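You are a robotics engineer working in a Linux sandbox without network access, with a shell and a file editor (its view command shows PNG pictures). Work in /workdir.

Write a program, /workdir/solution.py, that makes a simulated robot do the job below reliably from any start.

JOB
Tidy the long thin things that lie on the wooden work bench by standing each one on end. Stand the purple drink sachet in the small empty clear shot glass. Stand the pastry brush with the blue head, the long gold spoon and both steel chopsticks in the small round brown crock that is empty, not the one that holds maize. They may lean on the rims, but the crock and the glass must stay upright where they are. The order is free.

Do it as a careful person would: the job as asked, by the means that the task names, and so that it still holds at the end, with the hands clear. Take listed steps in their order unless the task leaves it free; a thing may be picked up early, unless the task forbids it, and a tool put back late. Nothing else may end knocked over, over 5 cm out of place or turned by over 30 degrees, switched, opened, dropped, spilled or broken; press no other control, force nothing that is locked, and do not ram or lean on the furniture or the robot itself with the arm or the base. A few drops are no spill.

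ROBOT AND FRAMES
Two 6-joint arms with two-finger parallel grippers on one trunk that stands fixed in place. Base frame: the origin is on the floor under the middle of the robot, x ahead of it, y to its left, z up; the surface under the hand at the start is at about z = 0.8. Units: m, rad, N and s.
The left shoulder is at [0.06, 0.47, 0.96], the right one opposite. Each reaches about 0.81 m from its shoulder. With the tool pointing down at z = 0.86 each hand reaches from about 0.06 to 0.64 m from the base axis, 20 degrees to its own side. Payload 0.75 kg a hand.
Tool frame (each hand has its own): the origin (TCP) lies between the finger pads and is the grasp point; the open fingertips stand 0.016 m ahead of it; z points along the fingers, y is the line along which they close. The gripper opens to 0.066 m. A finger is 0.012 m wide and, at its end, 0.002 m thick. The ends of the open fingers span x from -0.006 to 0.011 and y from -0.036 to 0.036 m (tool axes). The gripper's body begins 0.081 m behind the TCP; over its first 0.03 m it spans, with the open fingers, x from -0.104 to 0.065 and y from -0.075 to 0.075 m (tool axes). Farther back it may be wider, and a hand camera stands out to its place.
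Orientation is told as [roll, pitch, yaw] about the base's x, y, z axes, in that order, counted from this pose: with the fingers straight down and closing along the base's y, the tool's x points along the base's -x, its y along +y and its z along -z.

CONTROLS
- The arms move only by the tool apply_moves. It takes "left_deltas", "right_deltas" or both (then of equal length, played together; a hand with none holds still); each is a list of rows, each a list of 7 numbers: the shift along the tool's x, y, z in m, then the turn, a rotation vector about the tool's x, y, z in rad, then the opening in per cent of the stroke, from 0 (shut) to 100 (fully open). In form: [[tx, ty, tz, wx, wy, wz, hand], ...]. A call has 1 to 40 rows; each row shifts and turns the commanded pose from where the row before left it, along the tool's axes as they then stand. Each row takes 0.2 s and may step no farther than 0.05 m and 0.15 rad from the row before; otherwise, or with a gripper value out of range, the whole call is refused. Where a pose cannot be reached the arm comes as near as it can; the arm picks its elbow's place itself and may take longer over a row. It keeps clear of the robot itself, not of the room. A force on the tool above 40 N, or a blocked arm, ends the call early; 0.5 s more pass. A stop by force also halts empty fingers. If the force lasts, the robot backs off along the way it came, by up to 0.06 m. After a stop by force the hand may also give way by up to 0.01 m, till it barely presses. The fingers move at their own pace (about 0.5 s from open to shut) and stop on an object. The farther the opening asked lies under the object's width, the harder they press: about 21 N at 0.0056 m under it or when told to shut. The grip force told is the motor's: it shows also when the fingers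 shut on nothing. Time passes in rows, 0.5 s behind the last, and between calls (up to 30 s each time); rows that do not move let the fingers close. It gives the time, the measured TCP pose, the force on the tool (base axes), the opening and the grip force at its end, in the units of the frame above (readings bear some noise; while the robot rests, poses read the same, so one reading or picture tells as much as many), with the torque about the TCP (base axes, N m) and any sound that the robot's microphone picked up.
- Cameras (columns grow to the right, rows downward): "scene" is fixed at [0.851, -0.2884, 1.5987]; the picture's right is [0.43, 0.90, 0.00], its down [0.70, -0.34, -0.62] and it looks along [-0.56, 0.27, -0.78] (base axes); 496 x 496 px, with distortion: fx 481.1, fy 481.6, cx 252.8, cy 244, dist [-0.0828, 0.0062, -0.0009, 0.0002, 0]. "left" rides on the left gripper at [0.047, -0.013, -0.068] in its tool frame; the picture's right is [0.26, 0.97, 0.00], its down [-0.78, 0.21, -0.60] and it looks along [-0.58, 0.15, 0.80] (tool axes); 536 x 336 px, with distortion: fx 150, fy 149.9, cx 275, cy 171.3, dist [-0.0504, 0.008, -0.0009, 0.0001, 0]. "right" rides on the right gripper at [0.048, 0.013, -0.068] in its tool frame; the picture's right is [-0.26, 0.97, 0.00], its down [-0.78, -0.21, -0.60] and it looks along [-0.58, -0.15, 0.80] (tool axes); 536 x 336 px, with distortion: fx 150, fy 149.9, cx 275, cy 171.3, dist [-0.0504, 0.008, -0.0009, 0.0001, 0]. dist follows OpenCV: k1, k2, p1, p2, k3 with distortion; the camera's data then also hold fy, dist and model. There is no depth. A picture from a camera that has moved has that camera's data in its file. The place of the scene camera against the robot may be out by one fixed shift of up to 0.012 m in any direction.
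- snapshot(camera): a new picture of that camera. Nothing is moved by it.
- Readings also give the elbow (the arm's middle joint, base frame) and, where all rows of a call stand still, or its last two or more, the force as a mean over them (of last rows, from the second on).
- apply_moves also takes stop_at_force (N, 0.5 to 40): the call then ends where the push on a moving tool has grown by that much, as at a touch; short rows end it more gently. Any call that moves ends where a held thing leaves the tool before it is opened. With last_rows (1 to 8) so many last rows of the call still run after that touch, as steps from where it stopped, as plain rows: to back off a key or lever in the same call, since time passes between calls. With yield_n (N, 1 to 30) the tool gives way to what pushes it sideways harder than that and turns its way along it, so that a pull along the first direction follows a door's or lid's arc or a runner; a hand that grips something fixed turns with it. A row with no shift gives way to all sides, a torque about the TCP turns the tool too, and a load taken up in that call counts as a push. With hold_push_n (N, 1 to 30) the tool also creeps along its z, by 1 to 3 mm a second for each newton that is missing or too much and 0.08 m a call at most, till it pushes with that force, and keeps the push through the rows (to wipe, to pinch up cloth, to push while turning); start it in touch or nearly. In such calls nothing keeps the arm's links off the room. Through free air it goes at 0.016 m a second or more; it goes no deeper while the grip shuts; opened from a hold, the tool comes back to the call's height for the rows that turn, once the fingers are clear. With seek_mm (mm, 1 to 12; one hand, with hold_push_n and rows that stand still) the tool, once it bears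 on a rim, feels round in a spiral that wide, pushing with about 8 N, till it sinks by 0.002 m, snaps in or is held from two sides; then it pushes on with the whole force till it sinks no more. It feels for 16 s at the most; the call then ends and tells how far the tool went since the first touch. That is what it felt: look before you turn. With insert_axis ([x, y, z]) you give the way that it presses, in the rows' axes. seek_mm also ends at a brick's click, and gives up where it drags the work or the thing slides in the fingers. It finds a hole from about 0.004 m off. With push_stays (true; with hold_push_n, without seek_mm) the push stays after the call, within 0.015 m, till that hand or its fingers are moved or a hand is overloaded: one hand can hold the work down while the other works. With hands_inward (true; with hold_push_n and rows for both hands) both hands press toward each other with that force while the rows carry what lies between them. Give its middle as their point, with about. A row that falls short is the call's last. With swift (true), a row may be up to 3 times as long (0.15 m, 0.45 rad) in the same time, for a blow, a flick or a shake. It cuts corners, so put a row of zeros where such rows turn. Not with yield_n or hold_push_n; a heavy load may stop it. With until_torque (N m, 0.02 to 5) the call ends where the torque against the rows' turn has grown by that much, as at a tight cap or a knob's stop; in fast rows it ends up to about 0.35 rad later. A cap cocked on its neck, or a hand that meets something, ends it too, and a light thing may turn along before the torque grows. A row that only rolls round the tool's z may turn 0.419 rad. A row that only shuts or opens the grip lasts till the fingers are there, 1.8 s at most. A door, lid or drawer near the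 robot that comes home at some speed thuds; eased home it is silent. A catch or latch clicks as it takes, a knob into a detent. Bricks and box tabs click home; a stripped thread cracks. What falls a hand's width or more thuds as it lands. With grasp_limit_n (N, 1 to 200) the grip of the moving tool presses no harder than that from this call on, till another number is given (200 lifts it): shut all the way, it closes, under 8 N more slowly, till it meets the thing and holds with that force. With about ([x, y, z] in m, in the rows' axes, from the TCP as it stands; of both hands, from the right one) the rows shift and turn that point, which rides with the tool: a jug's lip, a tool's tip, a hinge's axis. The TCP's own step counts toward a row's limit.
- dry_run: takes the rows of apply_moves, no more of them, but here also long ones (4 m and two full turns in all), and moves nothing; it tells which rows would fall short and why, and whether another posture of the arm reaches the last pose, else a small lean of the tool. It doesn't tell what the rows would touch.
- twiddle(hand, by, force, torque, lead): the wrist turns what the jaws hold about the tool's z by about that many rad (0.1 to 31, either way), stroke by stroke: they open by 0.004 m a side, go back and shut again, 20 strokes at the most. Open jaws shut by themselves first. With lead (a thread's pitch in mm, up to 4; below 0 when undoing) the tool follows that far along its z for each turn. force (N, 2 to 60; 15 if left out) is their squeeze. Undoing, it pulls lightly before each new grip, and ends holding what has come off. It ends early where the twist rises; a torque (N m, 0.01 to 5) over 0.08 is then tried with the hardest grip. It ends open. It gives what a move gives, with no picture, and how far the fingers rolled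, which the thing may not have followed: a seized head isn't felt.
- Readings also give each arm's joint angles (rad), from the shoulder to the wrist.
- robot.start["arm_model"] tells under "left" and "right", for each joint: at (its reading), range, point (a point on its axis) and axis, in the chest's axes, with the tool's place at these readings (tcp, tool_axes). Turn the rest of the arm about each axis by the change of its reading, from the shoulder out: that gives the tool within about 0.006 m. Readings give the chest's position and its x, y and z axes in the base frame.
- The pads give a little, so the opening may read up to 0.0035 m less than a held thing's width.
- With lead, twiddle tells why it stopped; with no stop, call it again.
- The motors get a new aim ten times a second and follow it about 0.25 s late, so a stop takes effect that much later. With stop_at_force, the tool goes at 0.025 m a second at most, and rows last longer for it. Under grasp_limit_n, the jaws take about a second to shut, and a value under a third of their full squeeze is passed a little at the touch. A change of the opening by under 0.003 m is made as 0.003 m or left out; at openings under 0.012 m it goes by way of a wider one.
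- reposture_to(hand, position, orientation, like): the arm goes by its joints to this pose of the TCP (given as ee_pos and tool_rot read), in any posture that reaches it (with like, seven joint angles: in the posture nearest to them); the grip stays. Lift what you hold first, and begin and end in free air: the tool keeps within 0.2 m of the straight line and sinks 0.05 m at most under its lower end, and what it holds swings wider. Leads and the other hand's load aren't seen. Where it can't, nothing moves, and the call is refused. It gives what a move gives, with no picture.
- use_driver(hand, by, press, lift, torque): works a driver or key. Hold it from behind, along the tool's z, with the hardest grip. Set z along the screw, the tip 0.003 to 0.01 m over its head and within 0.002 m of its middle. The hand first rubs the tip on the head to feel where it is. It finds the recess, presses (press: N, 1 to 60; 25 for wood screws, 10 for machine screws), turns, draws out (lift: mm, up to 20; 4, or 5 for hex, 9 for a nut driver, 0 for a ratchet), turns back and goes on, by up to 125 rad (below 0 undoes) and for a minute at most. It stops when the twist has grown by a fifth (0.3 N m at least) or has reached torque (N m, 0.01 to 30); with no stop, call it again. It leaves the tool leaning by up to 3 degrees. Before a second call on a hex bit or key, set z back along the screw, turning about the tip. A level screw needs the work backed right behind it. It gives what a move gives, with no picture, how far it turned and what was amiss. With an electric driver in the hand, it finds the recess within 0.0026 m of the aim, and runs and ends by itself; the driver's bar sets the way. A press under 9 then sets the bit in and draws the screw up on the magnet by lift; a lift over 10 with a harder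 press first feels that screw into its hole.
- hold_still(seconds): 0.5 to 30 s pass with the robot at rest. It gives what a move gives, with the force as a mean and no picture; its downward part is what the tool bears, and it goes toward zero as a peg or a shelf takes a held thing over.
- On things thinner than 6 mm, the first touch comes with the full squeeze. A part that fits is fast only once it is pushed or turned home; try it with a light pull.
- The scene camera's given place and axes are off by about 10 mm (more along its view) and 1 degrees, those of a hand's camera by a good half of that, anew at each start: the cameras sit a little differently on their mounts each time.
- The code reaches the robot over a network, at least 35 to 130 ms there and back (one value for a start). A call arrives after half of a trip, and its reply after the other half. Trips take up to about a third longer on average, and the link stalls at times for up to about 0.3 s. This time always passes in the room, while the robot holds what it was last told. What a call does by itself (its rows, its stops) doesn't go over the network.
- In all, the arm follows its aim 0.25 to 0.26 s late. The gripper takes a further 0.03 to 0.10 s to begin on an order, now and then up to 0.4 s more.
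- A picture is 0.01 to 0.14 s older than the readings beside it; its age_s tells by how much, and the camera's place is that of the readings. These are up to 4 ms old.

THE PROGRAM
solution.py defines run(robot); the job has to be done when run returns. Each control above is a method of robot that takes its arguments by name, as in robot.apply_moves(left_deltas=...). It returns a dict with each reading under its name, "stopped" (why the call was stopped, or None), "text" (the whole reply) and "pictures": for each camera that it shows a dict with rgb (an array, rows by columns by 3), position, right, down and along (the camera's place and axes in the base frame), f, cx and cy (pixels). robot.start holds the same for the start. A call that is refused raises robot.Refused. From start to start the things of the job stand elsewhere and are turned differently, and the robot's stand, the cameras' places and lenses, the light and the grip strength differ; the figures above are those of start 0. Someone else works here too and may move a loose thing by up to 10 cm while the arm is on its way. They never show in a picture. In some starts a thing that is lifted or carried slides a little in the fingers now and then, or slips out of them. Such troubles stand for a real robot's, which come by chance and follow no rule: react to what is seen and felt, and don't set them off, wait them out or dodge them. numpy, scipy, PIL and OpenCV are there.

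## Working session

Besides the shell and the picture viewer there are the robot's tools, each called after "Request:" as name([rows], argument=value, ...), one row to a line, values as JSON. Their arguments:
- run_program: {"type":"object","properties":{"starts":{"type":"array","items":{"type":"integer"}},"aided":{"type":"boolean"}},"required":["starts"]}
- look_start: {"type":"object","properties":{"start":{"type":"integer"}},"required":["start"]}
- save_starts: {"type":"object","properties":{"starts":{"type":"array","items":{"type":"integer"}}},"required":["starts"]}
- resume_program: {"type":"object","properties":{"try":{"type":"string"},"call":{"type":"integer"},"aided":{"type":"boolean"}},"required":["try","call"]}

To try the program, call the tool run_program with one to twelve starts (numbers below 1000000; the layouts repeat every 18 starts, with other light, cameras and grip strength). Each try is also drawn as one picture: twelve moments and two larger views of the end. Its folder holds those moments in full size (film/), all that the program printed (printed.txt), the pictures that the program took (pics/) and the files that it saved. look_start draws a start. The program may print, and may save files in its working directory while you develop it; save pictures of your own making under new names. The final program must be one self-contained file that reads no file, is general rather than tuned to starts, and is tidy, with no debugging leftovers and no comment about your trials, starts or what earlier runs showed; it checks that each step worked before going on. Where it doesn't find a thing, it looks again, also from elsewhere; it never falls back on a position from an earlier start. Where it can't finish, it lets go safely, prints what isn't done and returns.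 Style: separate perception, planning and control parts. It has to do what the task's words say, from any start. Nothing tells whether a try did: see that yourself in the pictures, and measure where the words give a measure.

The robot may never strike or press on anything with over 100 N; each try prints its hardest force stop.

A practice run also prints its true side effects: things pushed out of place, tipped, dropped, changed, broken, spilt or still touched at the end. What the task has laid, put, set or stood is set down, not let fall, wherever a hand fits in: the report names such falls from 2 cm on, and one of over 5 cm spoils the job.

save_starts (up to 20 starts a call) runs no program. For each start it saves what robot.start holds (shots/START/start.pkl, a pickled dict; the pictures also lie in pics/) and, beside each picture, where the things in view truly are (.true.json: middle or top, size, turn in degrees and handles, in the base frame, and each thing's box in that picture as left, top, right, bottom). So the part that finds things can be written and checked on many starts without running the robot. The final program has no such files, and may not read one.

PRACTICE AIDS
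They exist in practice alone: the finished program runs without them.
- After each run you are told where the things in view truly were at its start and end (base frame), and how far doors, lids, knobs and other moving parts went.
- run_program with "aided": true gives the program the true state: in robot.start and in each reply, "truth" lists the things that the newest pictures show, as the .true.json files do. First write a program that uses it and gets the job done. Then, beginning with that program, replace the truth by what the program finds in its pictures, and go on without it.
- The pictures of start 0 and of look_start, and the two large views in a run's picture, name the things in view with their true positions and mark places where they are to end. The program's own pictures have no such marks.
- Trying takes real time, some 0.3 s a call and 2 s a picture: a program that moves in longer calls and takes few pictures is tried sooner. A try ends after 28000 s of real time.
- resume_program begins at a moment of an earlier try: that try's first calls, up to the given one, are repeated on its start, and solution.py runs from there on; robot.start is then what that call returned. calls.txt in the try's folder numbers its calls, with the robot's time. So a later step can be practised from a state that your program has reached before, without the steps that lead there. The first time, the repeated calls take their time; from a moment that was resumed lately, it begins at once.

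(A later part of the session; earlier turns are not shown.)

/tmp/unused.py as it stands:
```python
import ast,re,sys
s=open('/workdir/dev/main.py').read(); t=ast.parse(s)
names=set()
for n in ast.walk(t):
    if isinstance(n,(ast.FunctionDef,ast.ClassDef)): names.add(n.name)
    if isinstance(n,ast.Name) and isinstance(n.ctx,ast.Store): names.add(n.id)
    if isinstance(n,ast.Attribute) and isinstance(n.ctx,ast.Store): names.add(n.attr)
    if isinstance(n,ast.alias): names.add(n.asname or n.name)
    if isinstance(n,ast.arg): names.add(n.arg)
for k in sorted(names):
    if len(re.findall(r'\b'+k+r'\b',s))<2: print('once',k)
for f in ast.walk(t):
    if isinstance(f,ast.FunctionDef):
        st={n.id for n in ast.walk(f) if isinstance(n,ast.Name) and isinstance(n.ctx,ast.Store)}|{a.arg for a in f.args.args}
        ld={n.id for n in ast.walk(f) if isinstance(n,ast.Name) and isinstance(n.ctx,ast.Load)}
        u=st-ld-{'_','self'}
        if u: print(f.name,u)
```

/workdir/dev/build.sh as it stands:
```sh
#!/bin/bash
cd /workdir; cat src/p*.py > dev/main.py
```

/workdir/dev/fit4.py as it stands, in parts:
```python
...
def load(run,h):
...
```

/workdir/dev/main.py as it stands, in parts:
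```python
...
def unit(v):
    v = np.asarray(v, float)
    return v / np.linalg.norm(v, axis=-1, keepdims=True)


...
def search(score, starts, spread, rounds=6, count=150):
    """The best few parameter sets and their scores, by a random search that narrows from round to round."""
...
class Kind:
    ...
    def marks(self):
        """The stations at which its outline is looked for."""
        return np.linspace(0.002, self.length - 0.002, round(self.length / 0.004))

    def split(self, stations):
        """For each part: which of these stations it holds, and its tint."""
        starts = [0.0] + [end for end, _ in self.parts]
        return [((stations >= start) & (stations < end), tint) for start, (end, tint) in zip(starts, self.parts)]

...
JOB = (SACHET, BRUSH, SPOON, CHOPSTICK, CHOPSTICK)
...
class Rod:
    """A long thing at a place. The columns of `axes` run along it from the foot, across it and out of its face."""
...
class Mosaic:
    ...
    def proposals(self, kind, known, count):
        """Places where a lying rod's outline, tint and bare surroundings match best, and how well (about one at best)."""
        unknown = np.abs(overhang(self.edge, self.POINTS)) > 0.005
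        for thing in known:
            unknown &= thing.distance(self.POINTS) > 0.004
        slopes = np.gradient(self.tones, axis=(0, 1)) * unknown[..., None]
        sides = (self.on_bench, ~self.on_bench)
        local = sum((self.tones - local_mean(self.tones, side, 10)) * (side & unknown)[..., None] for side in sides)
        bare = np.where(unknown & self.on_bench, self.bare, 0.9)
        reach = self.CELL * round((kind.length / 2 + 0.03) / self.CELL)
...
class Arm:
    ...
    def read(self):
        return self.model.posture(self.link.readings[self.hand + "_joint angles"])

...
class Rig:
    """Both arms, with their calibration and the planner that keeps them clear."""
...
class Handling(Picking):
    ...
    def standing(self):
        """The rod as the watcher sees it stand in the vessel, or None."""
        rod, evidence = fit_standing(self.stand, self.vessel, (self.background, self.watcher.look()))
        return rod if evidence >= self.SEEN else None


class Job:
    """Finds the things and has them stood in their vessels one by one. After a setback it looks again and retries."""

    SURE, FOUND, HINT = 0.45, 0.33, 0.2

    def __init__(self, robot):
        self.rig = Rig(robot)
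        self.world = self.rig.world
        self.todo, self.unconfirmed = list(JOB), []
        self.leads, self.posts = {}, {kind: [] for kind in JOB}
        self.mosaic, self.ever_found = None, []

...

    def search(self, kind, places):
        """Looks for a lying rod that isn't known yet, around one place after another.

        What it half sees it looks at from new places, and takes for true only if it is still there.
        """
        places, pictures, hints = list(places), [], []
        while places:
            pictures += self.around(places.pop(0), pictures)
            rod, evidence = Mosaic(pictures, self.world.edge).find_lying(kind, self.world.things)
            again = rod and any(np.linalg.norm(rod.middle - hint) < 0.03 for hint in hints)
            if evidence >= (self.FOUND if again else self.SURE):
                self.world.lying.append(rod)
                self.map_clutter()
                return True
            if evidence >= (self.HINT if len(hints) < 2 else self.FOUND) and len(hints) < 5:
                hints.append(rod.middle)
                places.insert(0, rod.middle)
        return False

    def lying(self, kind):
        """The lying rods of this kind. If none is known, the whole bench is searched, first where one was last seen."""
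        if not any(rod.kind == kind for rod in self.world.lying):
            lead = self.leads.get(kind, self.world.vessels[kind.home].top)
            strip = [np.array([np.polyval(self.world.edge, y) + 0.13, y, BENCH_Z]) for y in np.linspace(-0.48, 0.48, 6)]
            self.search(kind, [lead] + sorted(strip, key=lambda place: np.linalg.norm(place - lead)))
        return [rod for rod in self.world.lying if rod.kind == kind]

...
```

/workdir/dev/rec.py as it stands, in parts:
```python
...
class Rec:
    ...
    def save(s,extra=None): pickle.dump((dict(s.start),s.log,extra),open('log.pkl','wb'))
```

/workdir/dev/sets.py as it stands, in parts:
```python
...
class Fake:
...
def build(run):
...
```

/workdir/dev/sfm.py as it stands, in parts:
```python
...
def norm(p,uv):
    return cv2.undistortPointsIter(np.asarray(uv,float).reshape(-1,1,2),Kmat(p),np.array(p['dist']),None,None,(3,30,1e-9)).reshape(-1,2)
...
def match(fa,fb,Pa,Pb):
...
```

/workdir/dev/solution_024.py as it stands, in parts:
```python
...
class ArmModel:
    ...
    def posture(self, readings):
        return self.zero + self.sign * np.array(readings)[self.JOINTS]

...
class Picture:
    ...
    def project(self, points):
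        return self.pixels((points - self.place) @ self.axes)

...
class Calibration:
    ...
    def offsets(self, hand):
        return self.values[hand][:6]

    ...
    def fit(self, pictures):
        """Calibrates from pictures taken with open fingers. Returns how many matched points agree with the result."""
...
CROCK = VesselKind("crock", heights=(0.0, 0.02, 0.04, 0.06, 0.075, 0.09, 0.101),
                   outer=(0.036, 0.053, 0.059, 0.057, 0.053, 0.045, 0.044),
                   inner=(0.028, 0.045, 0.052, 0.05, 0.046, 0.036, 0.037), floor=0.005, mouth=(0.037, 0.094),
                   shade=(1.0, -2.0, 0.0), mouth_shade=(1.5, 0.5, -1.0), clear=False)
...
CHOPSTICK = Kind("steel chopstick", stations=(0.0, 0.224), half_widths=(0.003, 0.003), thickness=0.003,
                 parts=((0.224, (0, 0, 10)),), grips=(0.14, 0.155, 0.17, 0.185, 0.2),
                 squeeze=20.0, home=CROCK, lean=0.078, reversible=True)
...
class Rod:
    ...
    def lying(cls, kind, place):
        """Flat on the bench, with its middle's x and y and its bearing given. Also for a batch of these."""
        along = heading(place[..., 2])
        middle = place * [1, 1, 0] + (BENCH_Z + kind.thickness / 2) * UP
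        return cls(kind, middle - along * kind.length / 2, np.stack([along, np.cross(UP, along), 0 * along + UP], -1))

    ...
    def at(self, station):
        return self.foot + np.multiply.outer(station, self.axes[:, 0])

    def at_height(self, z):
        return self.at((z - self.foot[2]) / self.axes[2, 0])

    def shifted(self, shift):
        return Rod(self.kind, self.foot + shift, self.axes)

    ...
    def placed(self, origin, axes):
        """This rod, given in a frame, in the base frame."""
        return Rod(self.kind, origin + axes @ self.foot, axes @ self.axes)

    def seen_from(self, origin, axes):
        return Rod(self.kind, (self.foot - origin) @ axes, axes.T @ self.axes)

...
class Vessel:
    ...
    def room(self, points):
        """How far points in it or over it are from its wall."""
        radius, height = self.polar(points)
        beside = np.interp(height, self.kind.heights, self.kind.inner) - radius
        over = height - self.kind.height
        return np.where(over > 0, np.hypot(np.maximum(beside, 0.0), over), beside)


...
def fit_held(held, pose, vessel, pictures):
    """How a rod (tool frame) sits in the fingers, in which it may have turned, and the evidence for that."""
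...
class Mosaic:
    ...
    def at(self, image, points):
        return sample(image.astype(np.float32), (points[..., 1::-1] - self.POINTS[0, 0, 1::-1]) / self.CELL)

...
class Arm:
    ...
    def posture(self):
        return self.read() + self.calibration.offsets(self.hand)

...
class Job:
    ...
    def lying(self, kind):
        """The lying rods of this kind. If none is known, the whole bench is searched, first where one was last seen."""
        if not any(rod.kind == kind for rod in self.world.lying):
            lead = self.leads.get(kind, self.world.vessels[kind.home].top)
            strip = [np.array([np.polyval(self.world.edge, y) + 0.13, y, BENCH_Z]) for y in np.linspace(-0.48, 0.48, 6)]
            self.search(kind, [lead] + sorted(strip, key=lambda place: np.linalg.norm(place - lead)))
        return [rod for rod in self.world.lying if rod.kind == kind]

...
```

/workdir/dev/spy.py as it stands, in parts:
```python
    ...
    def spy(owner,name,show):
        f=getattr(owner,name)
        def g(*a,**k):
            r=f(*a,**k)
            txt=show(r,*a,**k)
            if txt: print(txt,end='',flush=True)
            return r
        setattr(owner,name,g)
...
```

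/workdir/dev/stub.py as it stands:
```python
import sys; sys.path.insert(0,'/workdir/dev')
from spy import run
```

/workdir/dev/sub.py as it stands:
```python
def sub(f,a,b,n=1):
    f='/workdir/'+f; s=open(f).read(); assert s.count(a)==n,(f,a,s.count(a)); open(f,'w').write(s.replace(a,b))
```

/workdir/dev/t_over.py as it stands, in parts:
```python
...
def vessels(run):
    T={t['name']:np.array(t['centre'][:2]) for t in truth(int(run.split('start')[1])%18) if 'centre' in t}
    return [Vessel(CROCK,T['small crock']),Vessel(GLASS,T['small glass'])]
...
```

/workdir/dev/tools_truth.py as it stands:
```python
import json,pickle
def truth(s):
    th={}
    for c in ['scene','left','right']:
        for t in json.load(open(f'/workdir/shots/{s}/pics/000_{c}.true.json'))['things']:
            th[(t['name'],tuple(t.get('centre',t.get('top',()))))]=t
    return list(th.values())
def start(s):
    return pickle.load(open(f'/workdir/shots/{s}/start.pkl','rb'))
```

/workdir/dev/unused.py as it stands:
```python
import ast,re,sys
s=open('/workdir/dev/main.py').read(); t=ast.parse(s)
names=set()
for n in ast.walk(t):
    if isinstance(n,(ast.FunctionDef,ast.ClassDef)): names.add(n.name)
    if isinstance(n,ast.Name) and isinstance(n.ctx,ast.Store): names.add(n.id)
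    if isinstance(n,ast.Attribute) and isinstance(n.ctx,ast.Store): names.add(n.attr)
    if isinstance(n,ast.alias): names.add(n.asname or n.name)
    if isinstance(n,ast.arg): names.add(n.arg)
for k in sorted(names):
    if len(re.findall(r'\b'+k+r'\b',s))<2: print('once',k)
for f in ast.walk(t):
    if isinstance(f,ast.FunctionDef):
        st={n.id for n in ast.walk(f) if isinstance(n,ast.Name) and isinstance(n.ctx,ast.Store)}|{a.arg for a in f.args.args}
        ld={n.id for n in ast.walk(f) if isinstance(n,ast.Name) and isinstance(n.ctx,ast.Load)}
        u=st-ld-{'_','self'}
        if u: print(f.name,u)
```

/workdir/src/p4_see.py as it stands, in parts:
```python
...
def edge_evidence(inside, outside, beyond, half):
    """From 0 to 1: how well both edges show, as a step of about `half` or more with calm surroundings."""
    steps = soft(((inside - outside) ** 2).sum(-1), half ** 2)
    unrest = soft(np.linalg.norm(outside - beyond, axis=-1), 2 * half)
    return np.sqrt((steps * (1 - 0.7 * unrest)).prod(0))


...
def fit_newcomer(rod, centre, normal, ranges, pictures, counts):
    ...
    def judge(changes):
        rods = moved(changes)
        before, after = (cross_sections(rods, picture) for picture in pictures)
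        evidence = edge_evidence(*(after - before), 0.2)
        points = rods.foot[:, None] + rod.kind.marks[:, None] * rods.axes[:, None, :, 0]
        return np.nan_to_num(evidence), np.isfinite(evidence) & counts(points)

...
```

```bash
for i in $(seq 57); do [ -s /tmp/over.log ] && break; sleep 10; done; cat /tmp/over.log
```

```text
101 0.79 0.58 0.55 0.79 0.78 false 0.04 0.02 0.14 0.04
102 0.78 0.69 0.66 0.49 0.47 false 0.09 0.04 0.05 0.05
103 0.83 0.62 0.52 0.97 0.74 false 0.08 0.03 0.10 0.11
104 0.88 0.68 0.52 0.92 0.80 false 0.05 0.00 0.06 0.05
105 0.88 0.63 0.70 0.93 0.64 false 0.05 0.02 0.07 0.08
106 0.85 0.61 0.47 0.87 0.81 false 0.04 0.03 0.12 0.03
293 0.88 0.59 0.63 0.93 0.78 false 0.03 0.03 0.07 0.12
296 0.81 0.58 0.60 0.76 0.67 false 0.04 0.02 0.09 0.11
297 0.83 0.59 0.61 0.96 0.66 false 0.02 0.02 0.05 0.03
302 0.81 0.67 0.53 0.88 0.88 false 0.09 0.07 0.13 0.06
294 0.85 0.52 0.35 0.90 0.71 false 0.07 0.02 0.03 0.04
298 0.78 0.45 0.58 0.84 0.77 false 0.04 0.03 0.08 0.12
300 0.73 0.61 0.57 0.70 0.64 false 0.10 0.03 0.06 0.05
303 0.81 0.62 0.72 0.76 0.55 false 0.08 0.02 0.06 0.04
304 0.79 0.57 0.67 0.90 0.83 false 0.08 0.04 0.07 0.06
305 0.82 0.54 0.60 0.90 0.78 false 0.03 0.02 0.07 0.04
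306 0.74 0.72 0.55 0.89 0.61 false 0.10 0.01 0.08 0.05
307 0.81 0.42 0.65 0.89 0.80 false 0.03 0.04 0.05 0.03
308 0.80 0.61 0.39 0.76 0.46 false 0.11 0.02 0.13 0.03
309 0.82 0.48 0.66 0.83 0.66 false 0.06 0.08 0.06 0.05
310 0.80 0.64 0.56 0.88 0.75 false 0.07 0.02 0.04 0.10
311 0.87 0.61 0.60 0.96 0.76 false 0.03 0.03 0.14 0.15
316 0.76 0.52 0.45 0.61 0.59 false 0.14 0.03 0.09 0.04
040 0.78 0.62 0.55 0.83 0.62 false 0.07 0.02 0.07 0.10
048 0.78 0.62 0.54 0.69 0.66 false 0.09 0.02 0.10 0.04
049 0.62 0.56 0.51 0.86 0.50 false 0.05 0.02 0.11 0.08
t14 0.83 0.64 0.43 0.82 0.82 false 0.02 0.03 0.15 0.04
308 0.79 0.60 0.39 0.78 0.46 false 0.11 0.03 0.13 0.03
rt8 0.67 0.45 0.53 0.78 0.47 false 0.04 0.10 0.14 0.18
402 0.77 0.53 0.38 0.74 0.49 false 0.09 0.05 0.07 0.07
403 0.80 0.53 0.60 0.95 0.77 false 0.06 0.10 0.06 0.10
404 0.81 0.60 0.66 0.66 0.41 false 0.05 0.02 0.09 0.11
405 0.86 0.56 0.63 0.96 0.96 false 0.11 0.04 0.06 0.06
406 0.81 0.43 0.56 0.63 0.55 false 0.10 0.05 0.07 0.03
407 0.85 0.56 0.59 0.77 0.67 false 0.08 0.04 0.14 0.05
408 0.78 0.65 0.48 0.87 0.32 false 0.10 0.05 0.11 0.06
409 0.84 0.63 0.53 0.88 0.87 false 0.05 0.18 0.05 0.05
410 0.78 0.62 0.54 0.74 0.72 false 0.07 0.03 0.06 0.06
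419 0.89 0.59 0.64 0.95 0.91 false 0.03 0.03 0.06 0.12
0 min [0.621 0.416 0.346 0.493 0.317] 3rd [0.728 0.448 0.386 0.631 0.461] med [0.807 0.604 0.557 0.863 0.668] false [0.141 0.178 0.146 0.183]
```

```bash
cd /workdir/dev; export OMP_NUM_THREADS=1; python - <<'E'
from sub import sub
f='src/p4_see.py'
sub(f,'match best, and how well (about one at best)."""','match best, and how well they match."""')
f='src/p7_job.py'
sub(f,'0.45, 0.33, 0.2','0.4, 0.25, 0.15')
sub(f,'''self.todo, self.unconfirmed = list(JOB), []''','''self.todo, self.unconfirmed, self.missed = list(JOB), [], set()''')
sub(f,'''    def search(self, kind, places):''','''    def search(self, kind, places, enough=FOUND):''')
sub(f,'''(self.FOUND if again else self.SURE)''','''(enough if again else self.SURE)''')
sub(f,'''        """The lying rods of this kind. If none is known, the whole bench is searched, first where one was last seen."""
''','''        """The lying rods of this kind. If none is known, the whole bench is searched, first where one was last seen.

        Once such a search has found nothing, faint signs of a rod are followed up too.
        """
''')
sub(f,'''            self.search(kind, [lead] + sorted(strip, key=lambda place: np.linalg.norm(place - lead)))
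''','''            places = [lead] + sorted(strip, key=lambda place: np.linalg.norm(place - lead))
            if not self.search(kind, places, self.HINT if kind in self.missed else self.FOUND):
                self.missed.add(kind)
''')
E
sh build.sh; awk 'length>120' main.py; cp stub.py ../solution.py; cat opts.json
```

```text
{}
```

Request:
run_program(starts=[406,408], aided=true)

```text
start 406: the program ran to its end; ended at 388 s after 174 calls; force stops 0; side effects: none; picture: runs/026_start406/film.png
truly, at the start (base frame, m): drink sachet middle [0.411, -0.129, 0.804], turned -159.0 degrees; shot top [0.416, -0.019, 0.808], turned -160.0 degrees; pastry brush middle [0.375, -0.305, 0.806], turned -134.0 degrees; long spoon middle [0.471, 0.451, 0.802], turned -17.0 degrees; steel chopstick middle [0.517, -0.188, 0.802], turned 99.0 degrees; steel chopstick middle [0.459, 0.316, 0.802], turned -15.0 degrees; small crock middle [0.463, 0.147, 0.851], turned -26.0 degrees; small glass middle [0.415, -0.019, 0.828], turned -160.0 degrees; rice wine bowl middle [0.63, 0.192, 0.823], turned 90.0 degrees; soybean measuring cup middle [0.635, 0.32, 0.85], turned -90.0 degrees; steel cup middle [0.655, 0.06, 0.839], turned 90.0 degrees; tea cup middle [0.675, -0.03, 0.833], turned 90.0 degrees
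truly, at the end (base frame, m): drink sachet middle [0.415, -0.002, 0.868], turned 95.0 degrees; shot top [0.416, -0.018, 0.808], turned -159.0 degrees; pastry brush middle [0.436, 0.127, 0.907], turned 35.0 degrees; long spoon middle [0.475, 0.181, 0.909], turned -110.0 degrees; steel chopstick middle [0.463, 0.112, 0.917], turned -89.0 degrees; steel chopstick middle [0.501, 0.138, 0.912], turned -161.0 degrees
truly, parts that move: hand vacuum power button slides from 0 (shut) to 2 (open) mm: -0 at the start, -0 to -0 on the way, -0 at the end
cal 1 cr0.52/0.12 gl0.33/0.13 sa0.81 br0.43 sp0.56 ch0.64 ch0.54
[45] sache r+1 t0 s90 l15 b90 w0 A0.58 g20.0 H0.54,2 H0.59,1 S0.72,21deg
[65] brush r+1 t20 s170 l9 b-150 w180 A0.59 g16.4 H0.68,3 H0.78,3 S0.73,11deg
[90] spoon l-1 t10 s170 l12 b75 w180 A0.73 g7.0 H0.73,2 H0.68,1 S0.73,13deg
[111] chops l-1 t20 s200 l4 b-45 w40 A0.87 g4.5 H0.86,1 H0.78,3 S0.69,14deg
[135] chops r+1 t0 s200 l4 b-90 w180 A0.46 g4.7 H0.72,1 H0.71,2 S0.78,4deg br0.06 sp0.11 ch0.10 sa0.09Done: each thing was seen to stand in its vessel.
cpu 74

start 408: the program ran to its end; ended at 415 s after 186 calls; force stops 0; side effects: none; picture: runs/026_start408/film.png
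truly, at the start (base frame, m): drink sachet middle [0.362, -0.177, 0.804], turned -141.0 degrees; shot top [0.542, -0.181, 0.808], turned 99.0 degrees; pastry brush middle [0.474, -0.362, 0.806], turned -129.0 degrees; long spoon middle [0.438, 0.361, 0.802], turned -35.0 degrees; steel chopstick middle [0.45, -0.23, 0.802], turned -180.0 degrees; steel chopstick middle [0.46, 0.25, 0.802], turned -180.0 degrees; small crock middle [0.422, 0.025, 0.851], turned 55.0 degrees; small glass middle [0.542, -0.18, 0.828], turned 99.0 degrees; rice wine bowl middle [0.63, 0.142, 0.823], turned 90.0 degrees; stone mortar middle [0.665, -0.22, 0.843], turned 90.0 degrees; garlic clove middle [0.604, -0.375, 0.81], turned 90.0 degrees; soybean measuring cup middle [0.635, 0.27, 0.85], turned -90.0 degrees; side dish plate middle [0.62, -0.375, 0.81], turned 90.0 degrees; garlic clove middle [0.628, -0.375, 0.81], turned 90.0 degrees; steel cup middle [0.655, 0.01, 0.839], turned 90.0 degrees; tea cup middle [0.675, -0.08, 0.833], turned 90.0 degrees
truly, at the end (base frame, m): drink sachet middle [0.556, -0.19, 0.867], turned 150.0 degrees; shot top [0.542, -0.181, 0.808], turned 99.0 degrees; pastry brush middle [0.422, -0.009, 0.907], turned 89.0 degrees; crock top [0.422, 0.025, 0.805], turned 55.0 degrees; long spoon middle [0.433, 0.057, 0.902], turned -108.0 degrees; steel chopstick middle [0.385, 0.016, 0.916], turned -141.0 degrees; steel chopstick middle [0.401, 0.054, 0.917], turned 140.0 degrees; garlic clove middle [0.604, -0.375, 0.81], turned 90.0 degrees
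truly, parts that move: hand vacuum power button slides from 0 (shut) to 2 (open) mm: -0 at the start, -0 to -0 on the way, -0 at the end
cal 1 cr0.52/0.11 gl0.33/0.11 sa0.78 br0.66 sp0.49 ch0.87 ch0.30
[45] sache r+1 t10 s110 l15 b-30 w0 A0.56 g19.6 H0.90,49 H0.89,54 H0.90,54 H0.88,58 S0.78,23deg
[71] brush r+1 t-15 s140 l9 b-90 w180 A0.61 g16.2 H0.76,4 H0.75,4 H0.73,7 S0.79,11deg
[96] spoon l-1 t0 s185 l12 b75 w180 A0.65 g7.0 H0.58,5 H0.62,7 H0.68,9 S0.71,21deg
[123] chops r-1 t0 s170 l4 b180 w160 A0.72 g4.5 H0.81,2 H0.71,3 S0.74,7deg
[147] chops l-1 t0 s200 l4 b120 w160 A0.81 g4.5 H0.57,1 H0.63,3 S0.65,3deg br0.03 sp0.16 ch0.06 sa0.17Done: each thing was seen to stand in its vessel.
cpu 76
```

```bash
cd /workdir; sed -n 96,112p runs/024_start408/calls.txt; cat dev/rec.py; cat > dev/resume.py <<'E'
"""Dev wrapper for resume_program: rebuilds the job's state from the stored survey, then goes on working."""
import json,pickle,sets,spy,main
from main import *
def run(robot):
    o=json.load(open('/workdir/dev/opts.json')); r=o['run']; n=int(r.split('start')[1])
    first=pickle.load(open(f'/workdir/shots/{n}/start.pkl','rb')); now=robot.hold_still(seconds=.5)
    class R:
        start=first
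        def __getattr__(s,k): return getattr(robot,k)
    Rig.survey=lambda rig:sets.build(r)[:20]
    stock=Job.take_stock
    def take_stock(job):
        for a in job.rig.arms.values(): a.link.readings=now; a.command=a.read()
        stock(job); w=job.world; job.todo=[JOB[i] for i in o['todo']]
        lost=job.todo[0]; w.lying=[x for x in w.lying if x.kind in job.todo[1:]]; job.leads[lost]=np.array(o['lead'])
        for i,top in o['standing']:
            k=JOB[i]; v=w.vessels[k.home]; a=unit(np.r_[top,1.]); f=unit(np.cross(a,[1,0,0]))
            w.standing.append(Rod(k,np.r_[v.centre,.806],np.stack([a,np.cross(f,a),f],-1)))
    Job.take_stock=take_stock
    spy.run(R())
E
sed 's/from spy/from resume/' dev/stub.py > solution.py; echo '{"run":"024_start408","todo":[2,3,4],"lead":[0.40,0.15,0.95],"standing":[[0,[0.3,-0.15]],[1,[0,-0.33]]]}' > dev/opts.json
```

```text
96 216.4 s apply_moves
97 217.4 s apply_moves
98 218.4 s apply_moves
99 219.4 s apply_moves
100 220.3 s apply_moves
101 222.3 s apply_moves
102 222.4 s snapshot
103 224.2 s apply_moves
104 231.8 s apply_moves
105 233.0 s apply_moves
106 235.1 s apply_moves
107 235.9 s reposture_to
108 238.7 s apply_moves
109 239.8 s reposture_to
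110 245.3 s apply_moves
111 246.7 s apply_moves
112 246.8 s snapshot
import pickle,time
KEEP=('drink sachet','pastry brush','long spoon','steel chopstick','small crock','small glass')
class Rec:
    """Dev proxy: logs every call and reply."""
    def __init__(s,robot): s.r=robot; s.start=robot.start; s.Refused=robot.Refused; s.log=[]; s.truth=robot.start.get('truth'); s.last=robot.start
    def __getattr__(s,name):
        f=getattr(s.r,name)
        def call(**k):
            try: r=f(**k)
            except s.Refused as e: s.log.append((name,k,{'refused':str(e)})); raise
            d={q:v for q,v in r.items() if q not in('pictures',)}
            if d.get('truth'): s.truth=d['truth']=[t for t in d['truth'] if t['name'] in KEEP]
            s.log.append((name,k,d))
            if 'left_ee_pos' in r: s.last=r
            return r
        return call
    def save(s,extra=None): pickle.dump((dict(s.start),s.log,extra),open('log.pkl','wb'))
```

Request:
resume_program(try="024_start408", call=108, aided=true)

```text
start 408: the program ran to its end; ended at 576 s after 134 calls; force stops 0; side effects: none; picture: runs/027_start408/film.png
truly, at the start (base frame, m): drink sachet middle [0.362, -0.177, 0.804], turned -141.0 degrees; shot top [0.542, -0.181, 0.808], turned 99.0 degrees; pastry brush middle [0.474, -0.362, 0.806], turned -129.0 degrees; long spoon middle [0.438, 0.361, 0.802], turned -35.0 degrees; steel chopstick middle [0.45, -0.23, 0.802], turned -180.0 degrees; steel chopstick middle [0.46, 0.25, 0.802], turned -180.0 degrees; small crock middle [0.422, 0.025, 0.851], turned 55.0 degrees; small glass middle [0.542, -0.18, 0.828], turned 99.0 degrees; rice wine bowl middle [0.63, 0.142, 0.823], turned 90.0 degrees; stone mortar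 middle [0.665, -0.22, 0.843], turned 90.0 degrees; garlic clove middle [0.604, -0.375, 0.81], turned 90.0 degrees; soybean measuring cup middle [0.635, 0.27, 0.85], turned -90.0 degrees; side dish plate middle [0.62, -0.375, 0.81], turned 90.0 degrees; garlic clove middle [0.628, -0.375, 0.81], turned 90.0 degrees; steel cup middle [0.655, 0.01, 0.839], turned 90.0 degrees; tea cup middle [0.675, -0.08, 0.833], turned 90.0 degrees
truly, at the end (base frame, m): drink sachet middle [0.556, -0.19, 0.867], turned 144.0 degrees; shot top [0.542, -0.181, 0.808], turned 99.0 degrees; pastry brush middle [0.423, -0.009, 0.907], turned 90.0 degrees; crock top [0.422, 0.025, 0.805], turned 55.0 degrees; long spoon middle [0.419, 0.064, 0.906], turned -87.0 degrees; steel chopstick middle [0.457, 0.023, 0.917], turned -6.0 degrees; steel chopstick middle [0.387, 0.031, 0.916], turned -171.0 degrees; garlic clove middle [0.604, -0.375, 0.81], turned 90.0 degrees
truly, parts that move: hand vacuum power button slides from 0 (shut) to 2 (open) mm: -0 at the start, -0 to -0 on the way, -0 at the end
cal 1 cr0.52/0.11 gl0.33/0.11 sa0.78 br0.65 sp0.48 ch0.87 ch0.32 sp0.32 sp0.38
[15] spoon l+1 t0 s140 l12 b90 w180 A0.29Setback with the long spoon: it is no longer seen where it lay.
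 sp0.36 sp0.40
[31] spoon l+1 t0 s140 l12 b90 w180 A0.38 g7.0 H0.49,4 H0.51,5 H0.64,11 S0.72,13deg
[57] chops l-1 t0 s170 l4 b165 w160 A0.86 g4.8 H0.73,4 H0.73,3 H0.70,6 S0.60,9deg
[84] chops r-1 t40 s200 l4 b0 w40 A0.90 g4.5 H0.78,3 H0.77,2 H0.85,1 S0.79,6deg br0.00 sp0.08 ch0.05 sa0.04Done: each thing was seen to stand in its vessel.
cpu 108
```

```bash
cd /workdir; echo '{"run":"024_start406","todo":[4],"lead":[0.42,0.30,0.85],"standing":[[0,[0,0.35]],[1,[-0.2,-0.15]],[2,[0.1,0.3]],[3,[0,-0.6]]]}' > dev/opts.json
```

```text
(no output)
```

Request:
resume_program(try="024_start406", call=165, aided=true)

```text
start 406: the program ran to its end; ended at 491 s after 44 calls; force stops 0; side effects: none; picture: runs/028_start406/film.png
truly, at the start (base frame, m): drink sachet middle [0.411, -0.129, 0.804], turned -159.0 degrees; shot top [0.416, -0.019, 0.808], turned -160.0 degrees; pastry brush middle [0.375, -0.305, 0.806], turned -134.0 degrees; long spoon middle [0.471, 0.451, 0.802], turned -17.0 degrees; steel chopstick middle [0.517, -0.188, 0.802], turned 99.0 degrees; steel chopstick middle [0.459, 0.316, 0.802], turned -15.0 degrees; small crock middle [0.463, 0.147, 0.851], turned -26.0 degrees; small glass middle [0.415, -0.019, 0.828], turned -160.0 degrees; rice wine bowl middle [0.63, 0.192, 0.823], turned 90.0 degrees; soybean measuring cup middle [0.635, 0.32, 0.85], turned -90.0 degrees; steel cup middle [0.655, 0.06, 0.839], turned 90.0 degrees; tea cup middle [0.675, -0.03, 0.833], turned 90.0 degrees
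truly, at the end (base frame, m): drink sachet middle [0.419, -0.003, 0.867], turned 81.0 degrees; shot top [0.416, -0.019, 0.808], turned -159.0 degrees; pastry brush middle [0.435, 0.128, 0.907], turned 34.0 degrees; crock top [0.463, 0.147, 0.805], turned -26.0 degrees; long spoon middle [0.477, 0.181, 0.909], turned -119.0 degrees; steel chopstick middle [0.47, 0.109, 0.904], turned -90.0 degrees; steel chopstick middle [0.497, 0.131, 0.917], turned -15.0 degrees
truly, parts that move: hand vacuum power button slides from 0 (shut) to 2 (open) mm: -0 at the start, -0 to -0 on the way, -0 at the end
cal 1 cr0.53/0.12 gl0.33/0.13 sa0.81 br0.43 sp0.56 ch0.63 ch0.55 ch0.42
[7] chops l+1 t40 s200 l4 b-30 w20 A0.61 g2.2 H0.68,2 H0.73,3 S0.71,7deg br0.05 sp0.05 ch0.05 sa0.10Done: each thing was seen to stand in its vessel.
cpu 91
```

```bash
cd /workdir; cat > solution.py <<'E'
def run(robot): print(robot.hold_still(seconds=.5)['left_joint angles'])
E
```

```text
(no output)
```

Request:
resume_program(try="024_start406", call=146, aided=true)

```text
start 406: the program ran to its end; ended at 310 s after 1 calls; force stops 0; side effects: chopstick is still touched; picture: runs/029_start406/film.png
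truly, at the start (base frame, m): drink sachet middle [0.411, -0.129, 0.804], turned -159.0 degrees; shot top [0.416, -0.019, 0.808], turned -160.0 degrees; pastry brush middle [0.375, -0.305, 0.806], turned -134.0 degrees; long spoon middle [0.471, 0.451, 0.802], turned -17.0 degrees; steel chopstick middle [0.517, -0.188, 0.802], turned 99.0 degrees; steel chopstick middle [0.459, 0.316, 0.802], turned -15.0 degrees; small crock middle [0.463, 0.147, 0.851], turned -26.0 degrees; small glass middle [0.415, -0.019, 0.828], turned -160.0 degrees; rice wine bowl middle [0.63, 0.192, 0.823], turned 90.0 degrees; soybean measuring cup middle [0.635, 0.32, 0.85], turned -90.0 degrees; steel cup middle [0.655, 0.06, 0.839], turned 90.0 degrees; tea cup middle [0.675, -0.03, 0.833], turned 90.0 degrees
truly, at the end (base frame, m): drink sachet middle [0.419, -0.003, 0.867], turned 81.0 degrees; shot top [0.416, -0.019, 0.808], turned -159.0 degrees; pastry brush middle [0.435, 0.129, 0.907], turned 32.0 degrees; long spoon middle [0.477, 0.181, 0.909], turned -119.0 degrees; steel chopstick middle [0.47, 0.11, 0.904], turned -90.0 degrees; steel chopstick middle [0.459, 0.316, 0.802], turned -15.0 degrees; small crock middle [0.463, 0.147, 0.851], turned -26.0 degrees; small glass middle [0.415, -0.019, 0.828], turned -159.0 degrees; soybean measuring cup middle [0.635, 0.32, 0.85], turned -90.0 degrees; rice wine bowl middle [0.63, 0.192, 0.823], turned 90.0 degrees; steel cup middle [0.655, 0.06, 0.839], turned 90.0 degrees; tea cup middle [0.675, -0.03, 0.833], turned 90.0 degrees; fresh tofu block middle [0.763, 0.275, 0.828]; steel tofu tray middle [0.763, 0.22, 0.807], turned -90.0 degrees; steel noodle bowl middle [0.73, 0.54, 0.856], turned 90.0 degrees; stone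 mortar middle [0.665, -0.17, 0.843], turned 90.0 degrees
truly, parts that move: hand vacuum power button slides from 0 (shut) to 2 (open) mm: -0 at the start, -0 to -0 on the way, -0 at the end
[0.405, 0.269, 0.0, 2.108, -0.024, 0.761, 0.117]
```

Request:
resume_program(try="024_start406", call=157, aided=true)

```text
start 406: the program ran to its end; ended at 332 s after 1 calls; force stops 0; side effects: chopstick is still touched; picture: runs/030_start406/film.png
truly, at the start (base frame, m): drink sachet middle [0.411, -0.129, 0.804], turned -159.0 degrees; shot top [0.416, -0.019, 0.808], turned -160.0 degrees; pastry brush middle [0.375, -0.305, 0.806], turned -134.0 degrees; long spoon middle [0.471, 0.451, 0.802], turned -17.0 degrees; steel chopstick middle [0.517, -0.188, 0.802], turned 99.0 degrees; steel chopstick middle [0.459, 0.316, 0.802], turned -15.0 degrees; small crock middle [0.463, 0.147, 0.851], turned -26.0 degrees; small glass middle [0.415, -0.019, 0.828], turned -160.0 degrees; rice wine bowl middle [0.63, 0.192, 0.823], turned 90.0 degrees; soybean measuring cup middle [0.635, 0.32, 0.85], turned -90.0 degrees; steel cup middle [0.655, 0.06, 0.839], turned 90.0 degrees; tea cup middle [0.675, -0.03, 0.833], turned 90.0 degrees
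truly, at the end (base frame, m): drink sachet middle [0.419, -0.003, 0.867], turned 81.0 degrees; shot top [0.416, -0.019, 0.808], turned -159.0 degrees; pastry brush middle [0.435, 0.129, 0.907], turned 32.0 degrees; long spoon middle [0.477, 0.181, 0.909], turned -119.0 degrees; steel chopstick middle [0.47, 0.11, 0.904], turned -90.0 degrees; steel chopstick middle [0.439, 0.17, 0.92], turned -45.0 degrees; small crock middle [0.463, 0.147, 0.851], turned -26.0 degrees; small glass middle [0.415, -0.019, 0.828], turned -159.0 degrees; rice wine bowl middle [0.63, 0.192, 0.823], turned 90.0 degrees; soybean measuring cup middle [0.635, 0.32, 0.85], turned -90.0 degrees; steel cup middle [0.655, 0.06, 0.839], turned 90.0 degrees; tea cup middle [0.675, -0.03, 0.833], turned 90.0 degrees; fresh tofu block middle [0.763, 0.165, 0.828]; fresh tofu block middle [0.763, 0.275, 0.828]; steel tofu tray middle [0.763, 0.22, 0.807], turned -90.0 degrees; stone mortar middle [0.665, -0.17, 0.843], turned 90.0 degrees
[0.852, 0.194, 0.0, 2.407, -2.712, 1.141, -0.236]
```

```bash
cd /workdir/dev; cp solution_024.py ../solution.py; export OMP_NUM_THREADS=1; cat > t_miss.py <<'E'
from sets import *
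import os
P=build('024_start406'); rig=Rig(Fake(pickle.load(open('/workdir/shots/406/start.pkl','rb'))))
if not os.path.exists('/tmp/c406.pkl'): rig.calibration.fit(P[:20]); pickle.dump(rig.calibration.values,open('/tmp/c406.pkl','wb'))
rig.calibration.values=pickle.load(open('/tmp/c406.pkl','rb')); m=rig.arms['left'].model
pose=lambda r:m.pose(m.posture(r)+rig.calibration.offsets('left'))
a=pose([0.405, 0.269, 0.0, 2.108, -0.024, 0.761, 0.117]); b=pose([0.852, 0.194, 0.0, 2.407, -2.712, 1.141, -0.236])
held=Rod.lying(CHOPSTICK,np.array([.459,.316,np.radians(165)])).seen_from(*a); print(held.foot,held.axes[:,0],held.placed(*b).middle)
V=Vessel(CROCK,np.array([.463,.147])); pics=[next(p for p in P if p.call==c) for c in (175,187)]
h,e=fit_held(held,b,V,pics); print(e,h.foot,V.room(h.placed(*b).at_height(V.top[2]-1e-6)))
img=cv2.resize(pics[1].rgb,None,fx=4,fy=4,interpolation=cv2.INTER_CUBIC)
for r,c in ((held,(0,255,0)),(h,(255,0,0))):
    for x,y in pics[1].project(r.placed(*b).at(CHOPSTICK.marks)): cv2.circle(img,(int(4*x+2),int(4*y+2)),1,c,-1)
Image.fromarray(img[:800,500:1500]).save('/tmp/a.png')
for d in np.linspace(-.004,.004,5):
    for y in (-.002,.002):
        h,e=fit_held(held.shifted(np.array([0,y,d])),b,V,pics); print(round(e,2),h.foot-held.foot,round(V.room(h.placed(*b).at_height(V.top[2]-1e-6)),3))
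E
python t_miss.py
```

```text
[-0.194 -0.     0.016] [1.    0.007 0.   ] [0.439 0.169 0.92 ]
0.5534495076825542 [-0.159 -0.    -0.104] -0.06880214881240518Traceback (most recent call last):
  File "/workdir/dev/t_miss.py", line 17, in <module>
    h,e=fit_held(held.shifted(np.array([0,y,d])),b,V,pics); print(round(e,2),h.foot-held.foot,round(V.room(h.placed(*b).at_height(V.top[2]-1e-6)),3))
                                                                                              ~~~~~^^^^^^^^^^^^^^^^^^^^^^^^^^^^^^^^^^^^^^^^^^^^^^^^^
TypeError: type numpy.ndarray doesn't define __round__ method
```

View /tmp/a.png

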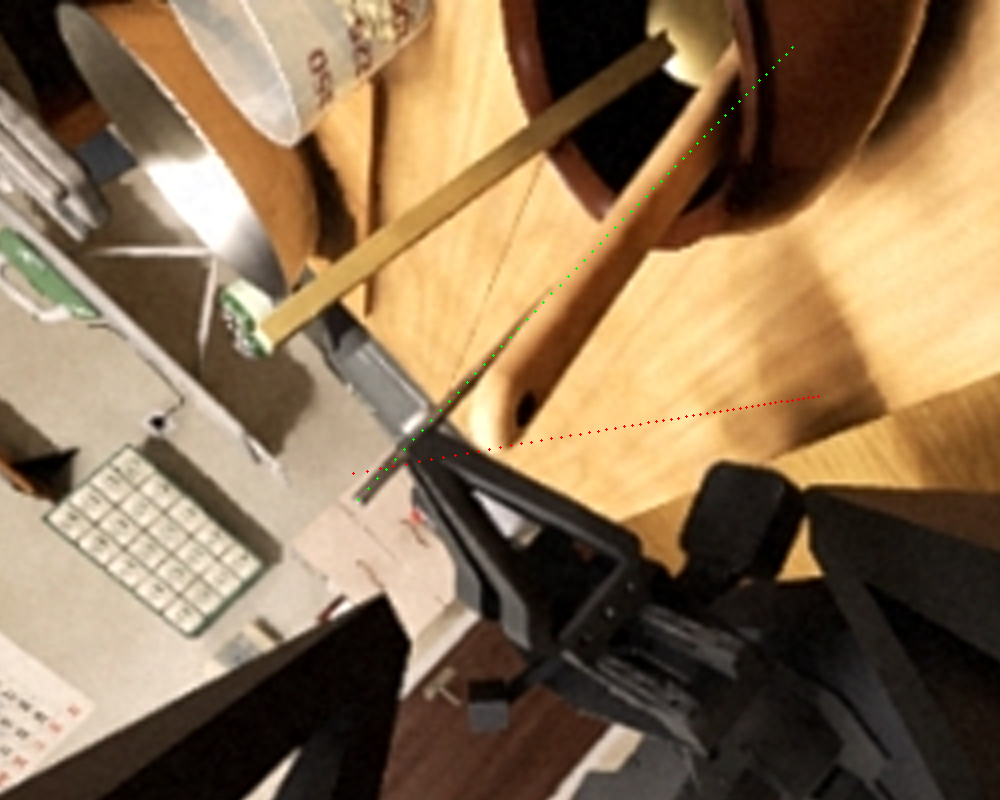

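```bash
cd /workdir/dev; export OMP_NUM_THREADS=1; python - <<'E'
from sub import sub
sub('src/p4_see.py','''        evidence = edge_evidence(*(after - before), 0.2)
''','''        evidence = np.minimum(edge_evidence(*(after - before), 0.2), edge_evidence(*after[[0, 1, 1]], 0.17))
''')
E
sh build.sh; sed -i 's/round(V.room(\(.*\)),3))$/np.round(V.room(\1),3))/' t_miss.py; python t_miss.py; cat > t_ev2.py <<'E'
from sets import *
import multiprocessing as mp
def one(f):
    s,log,x=pickle.load(open(f,'rb')); o=[]
    for name,n,tr,r,*a in x['ev']:
        if name in('held','standing'):
            new=(fit_held if name=='held' else fit_standing)(*a); k=r[0].kind; st=0 if name=='held' else k.length
            swapped=(fit_held if name=='held' else fit_standing)(*a[:-1],a[-1][::-1])[1]
            o.append((f[8:-8],n,name,k.name,r[1],new[1],1000*np.linalg.norm(r[0].at(st)-new[0].at(st)),1000*np.linalg.norm(a[0].at(st)-new[0].at(st)),swapped))
    return o
if __name__=='__main__':
    with mp.Pool(2) as p: R=sum(p.map(one,sorted(glob.glob('../runs/02[3-9]*/log.pkl')+glob.glob('../runs/0[3-9]*/log.pkl')+glob.glob('../runs/01[67]*/log.pkl')),1),[])
    for r in R:
        if r[6]>4 or r[5]<.4: print('%s %d %s %s %.2f->%.2f moved %.0f off %.0f'%r[:-1])
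    for name in('held','standing'):
        A=np.array([r[4:] for r in R if r[2]==name]); print(name,len(A),np.percentile(A,[0,5,50,95,100],axis=0).T)
E
python t_ev2.py
```

```text
[-0.194 -0.     0.016] [1.    0.007 0.   ] [0.439 0.169 0.92 ]
0.4386771873191551 [-0.194 -0.     0.021] 0.008730851449122348
0.44 [ 0.    -0.002  0.005] 0.008
0.43 [0.    0.002 0.006] 0.01
0.44 [ 0.    -0.002  0.005] 0.008
0.43 [0.    0.002 0.006] 0.01
0.44 [ 0.    -0.002  0.005] 0.008
0.43 [0.    0.002 0.006] 0.01
0.44 [ 0.    -0.002  0.004] 0.007
0.43 [0.    0.002 0.006] 0.01
0.44 [ 0.    -0.002  0.005] 0.008
0.43 [0.    0.002 0.006] 0.01
016_start297 130 held pastry brush 0.34->0.41 moved 22 off 1
016_start297 133 standing pastry brush 0.31->0.28 moved 1 off 7
016_start302 246 standing steel chopstick 0.58->0.60 moved 8 off 4
017_start293 231 held steel chopstick 0.54->0.58 moved 18 off 46
017_start293 234 standing steel chopstick 0.60->0.55 moved 22 off 67
023_start1049 164 held long spoon 0.60->0.61 moved 9 off 16
023_start1049 190 standing steel chopstick 0.40->0.36 moved 0 off 5
023_start308 135 held steel chopstick 0.61->0.62 moved 14 off 11
023_start8 88 held pastry brush 0.62->0.67 moved 9 off 4
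023_start8 169 standing steel chopstick 0.31->0.00 moved 21 off 10
027_start408 84 standing steel chopstick 0.60->0.52 moved 5 off 7
held 202 [[ 0.339  0.524  0.676  0.838  0.903]
 [ 0.409  0.529  0.716  0.874  0.921]
 [ 0.     0.001  0.215  1.377 21.636]
 [ 0.053  0.469  3.209 19.41  57.916]
 [ 0.     0.009  0.285  0.512  0.742]]
standing 83 [[ 0.31   0.54   0.686  0.786  0.823]
 [ 0.     0.531  0.731  0.815  0.843]
 [ 0.     0.004  0.192  2.962 21.777]
 [ 0.335  1.375  9.199 44.861 82.468]
 [ 0.     0.     0.343  0.628  0.699]]
```

```bash
cd /workdir/dev; export OMP_NUM_THREADS=1; cat > t_ev3.py <<'E'
from sets import *
import sys
o=[]
for run,n in zip(sys.argv[1::2],map(int,sys.argv[2::2])):
    s,log,x=pickle.load(open(f'../runs/{run}/log.pkl','rb'))
    name,_,tr,r,*a=next(e for e in x['ev'] if e[1]==n and e[0] in('held','standing'))
    new=(fit_held if name=='held' else fit_standing)(*a); row=[]
    for p in a[-1]:
        img=cv2.resize(p.rgb,None,fx=1.6,fy=1.6,interpolation=cv2.INTER_CUBIC)
        for q,c in ((a[0],(0,255,0)),(new[0],(255,0,0))):
            for x_,y in p.project((q.placed(*a[1]) if name=='held' else q).at(q.kind.marks[::3])): cv2.circle(img,(int(1.6*x_),int(1.6*y)),1,c,-1)
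        row.append(img)
    o.append(np.hstack(row))
Image.fromarray(np.vstack(o)).save('/tmp/a.png')
E
python t_ev3.py 023_start8 169
```

```text
(no output)
```

View /tmp/a.png

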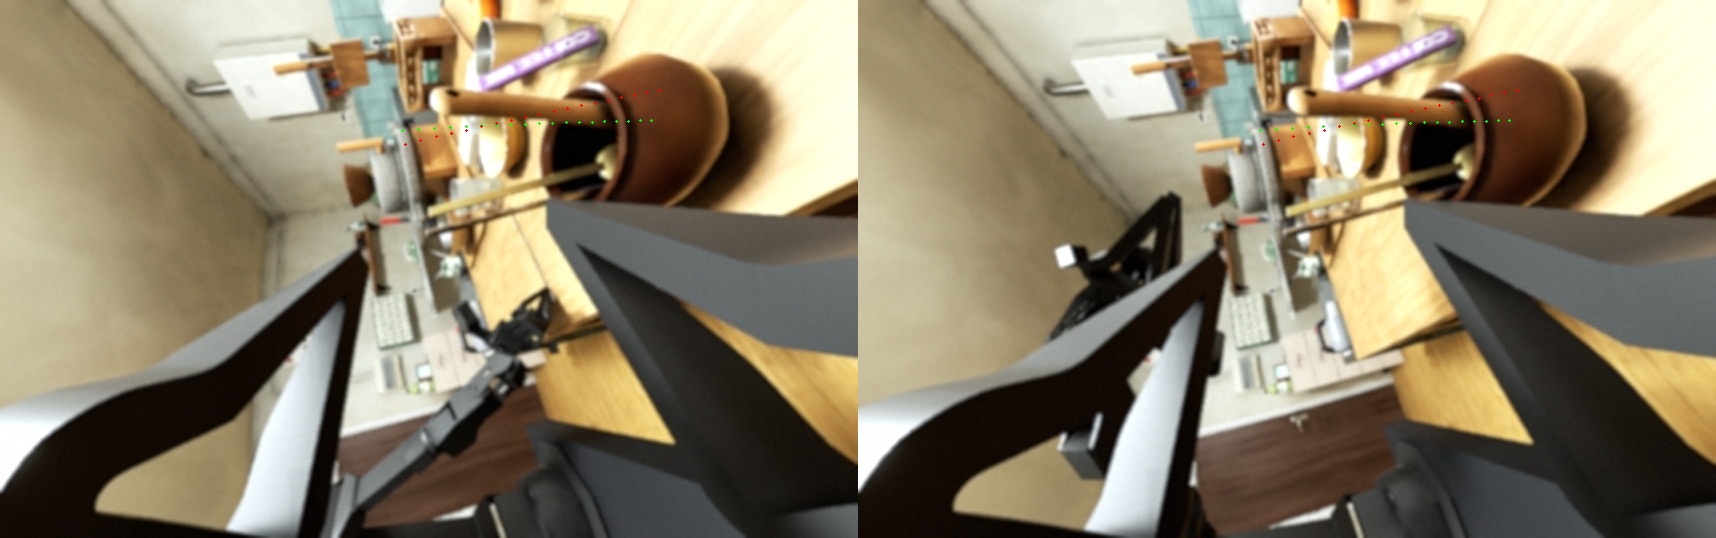

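```bash
cd /workdir; sh dev/build.sh; cp dev/main.py solution.py; cp solution.py dev/solution_031.py; echo '{}' > dev/opts.json; awk 'length>120' solution.py; python dev/unused.py
```

```text
(no output)
```

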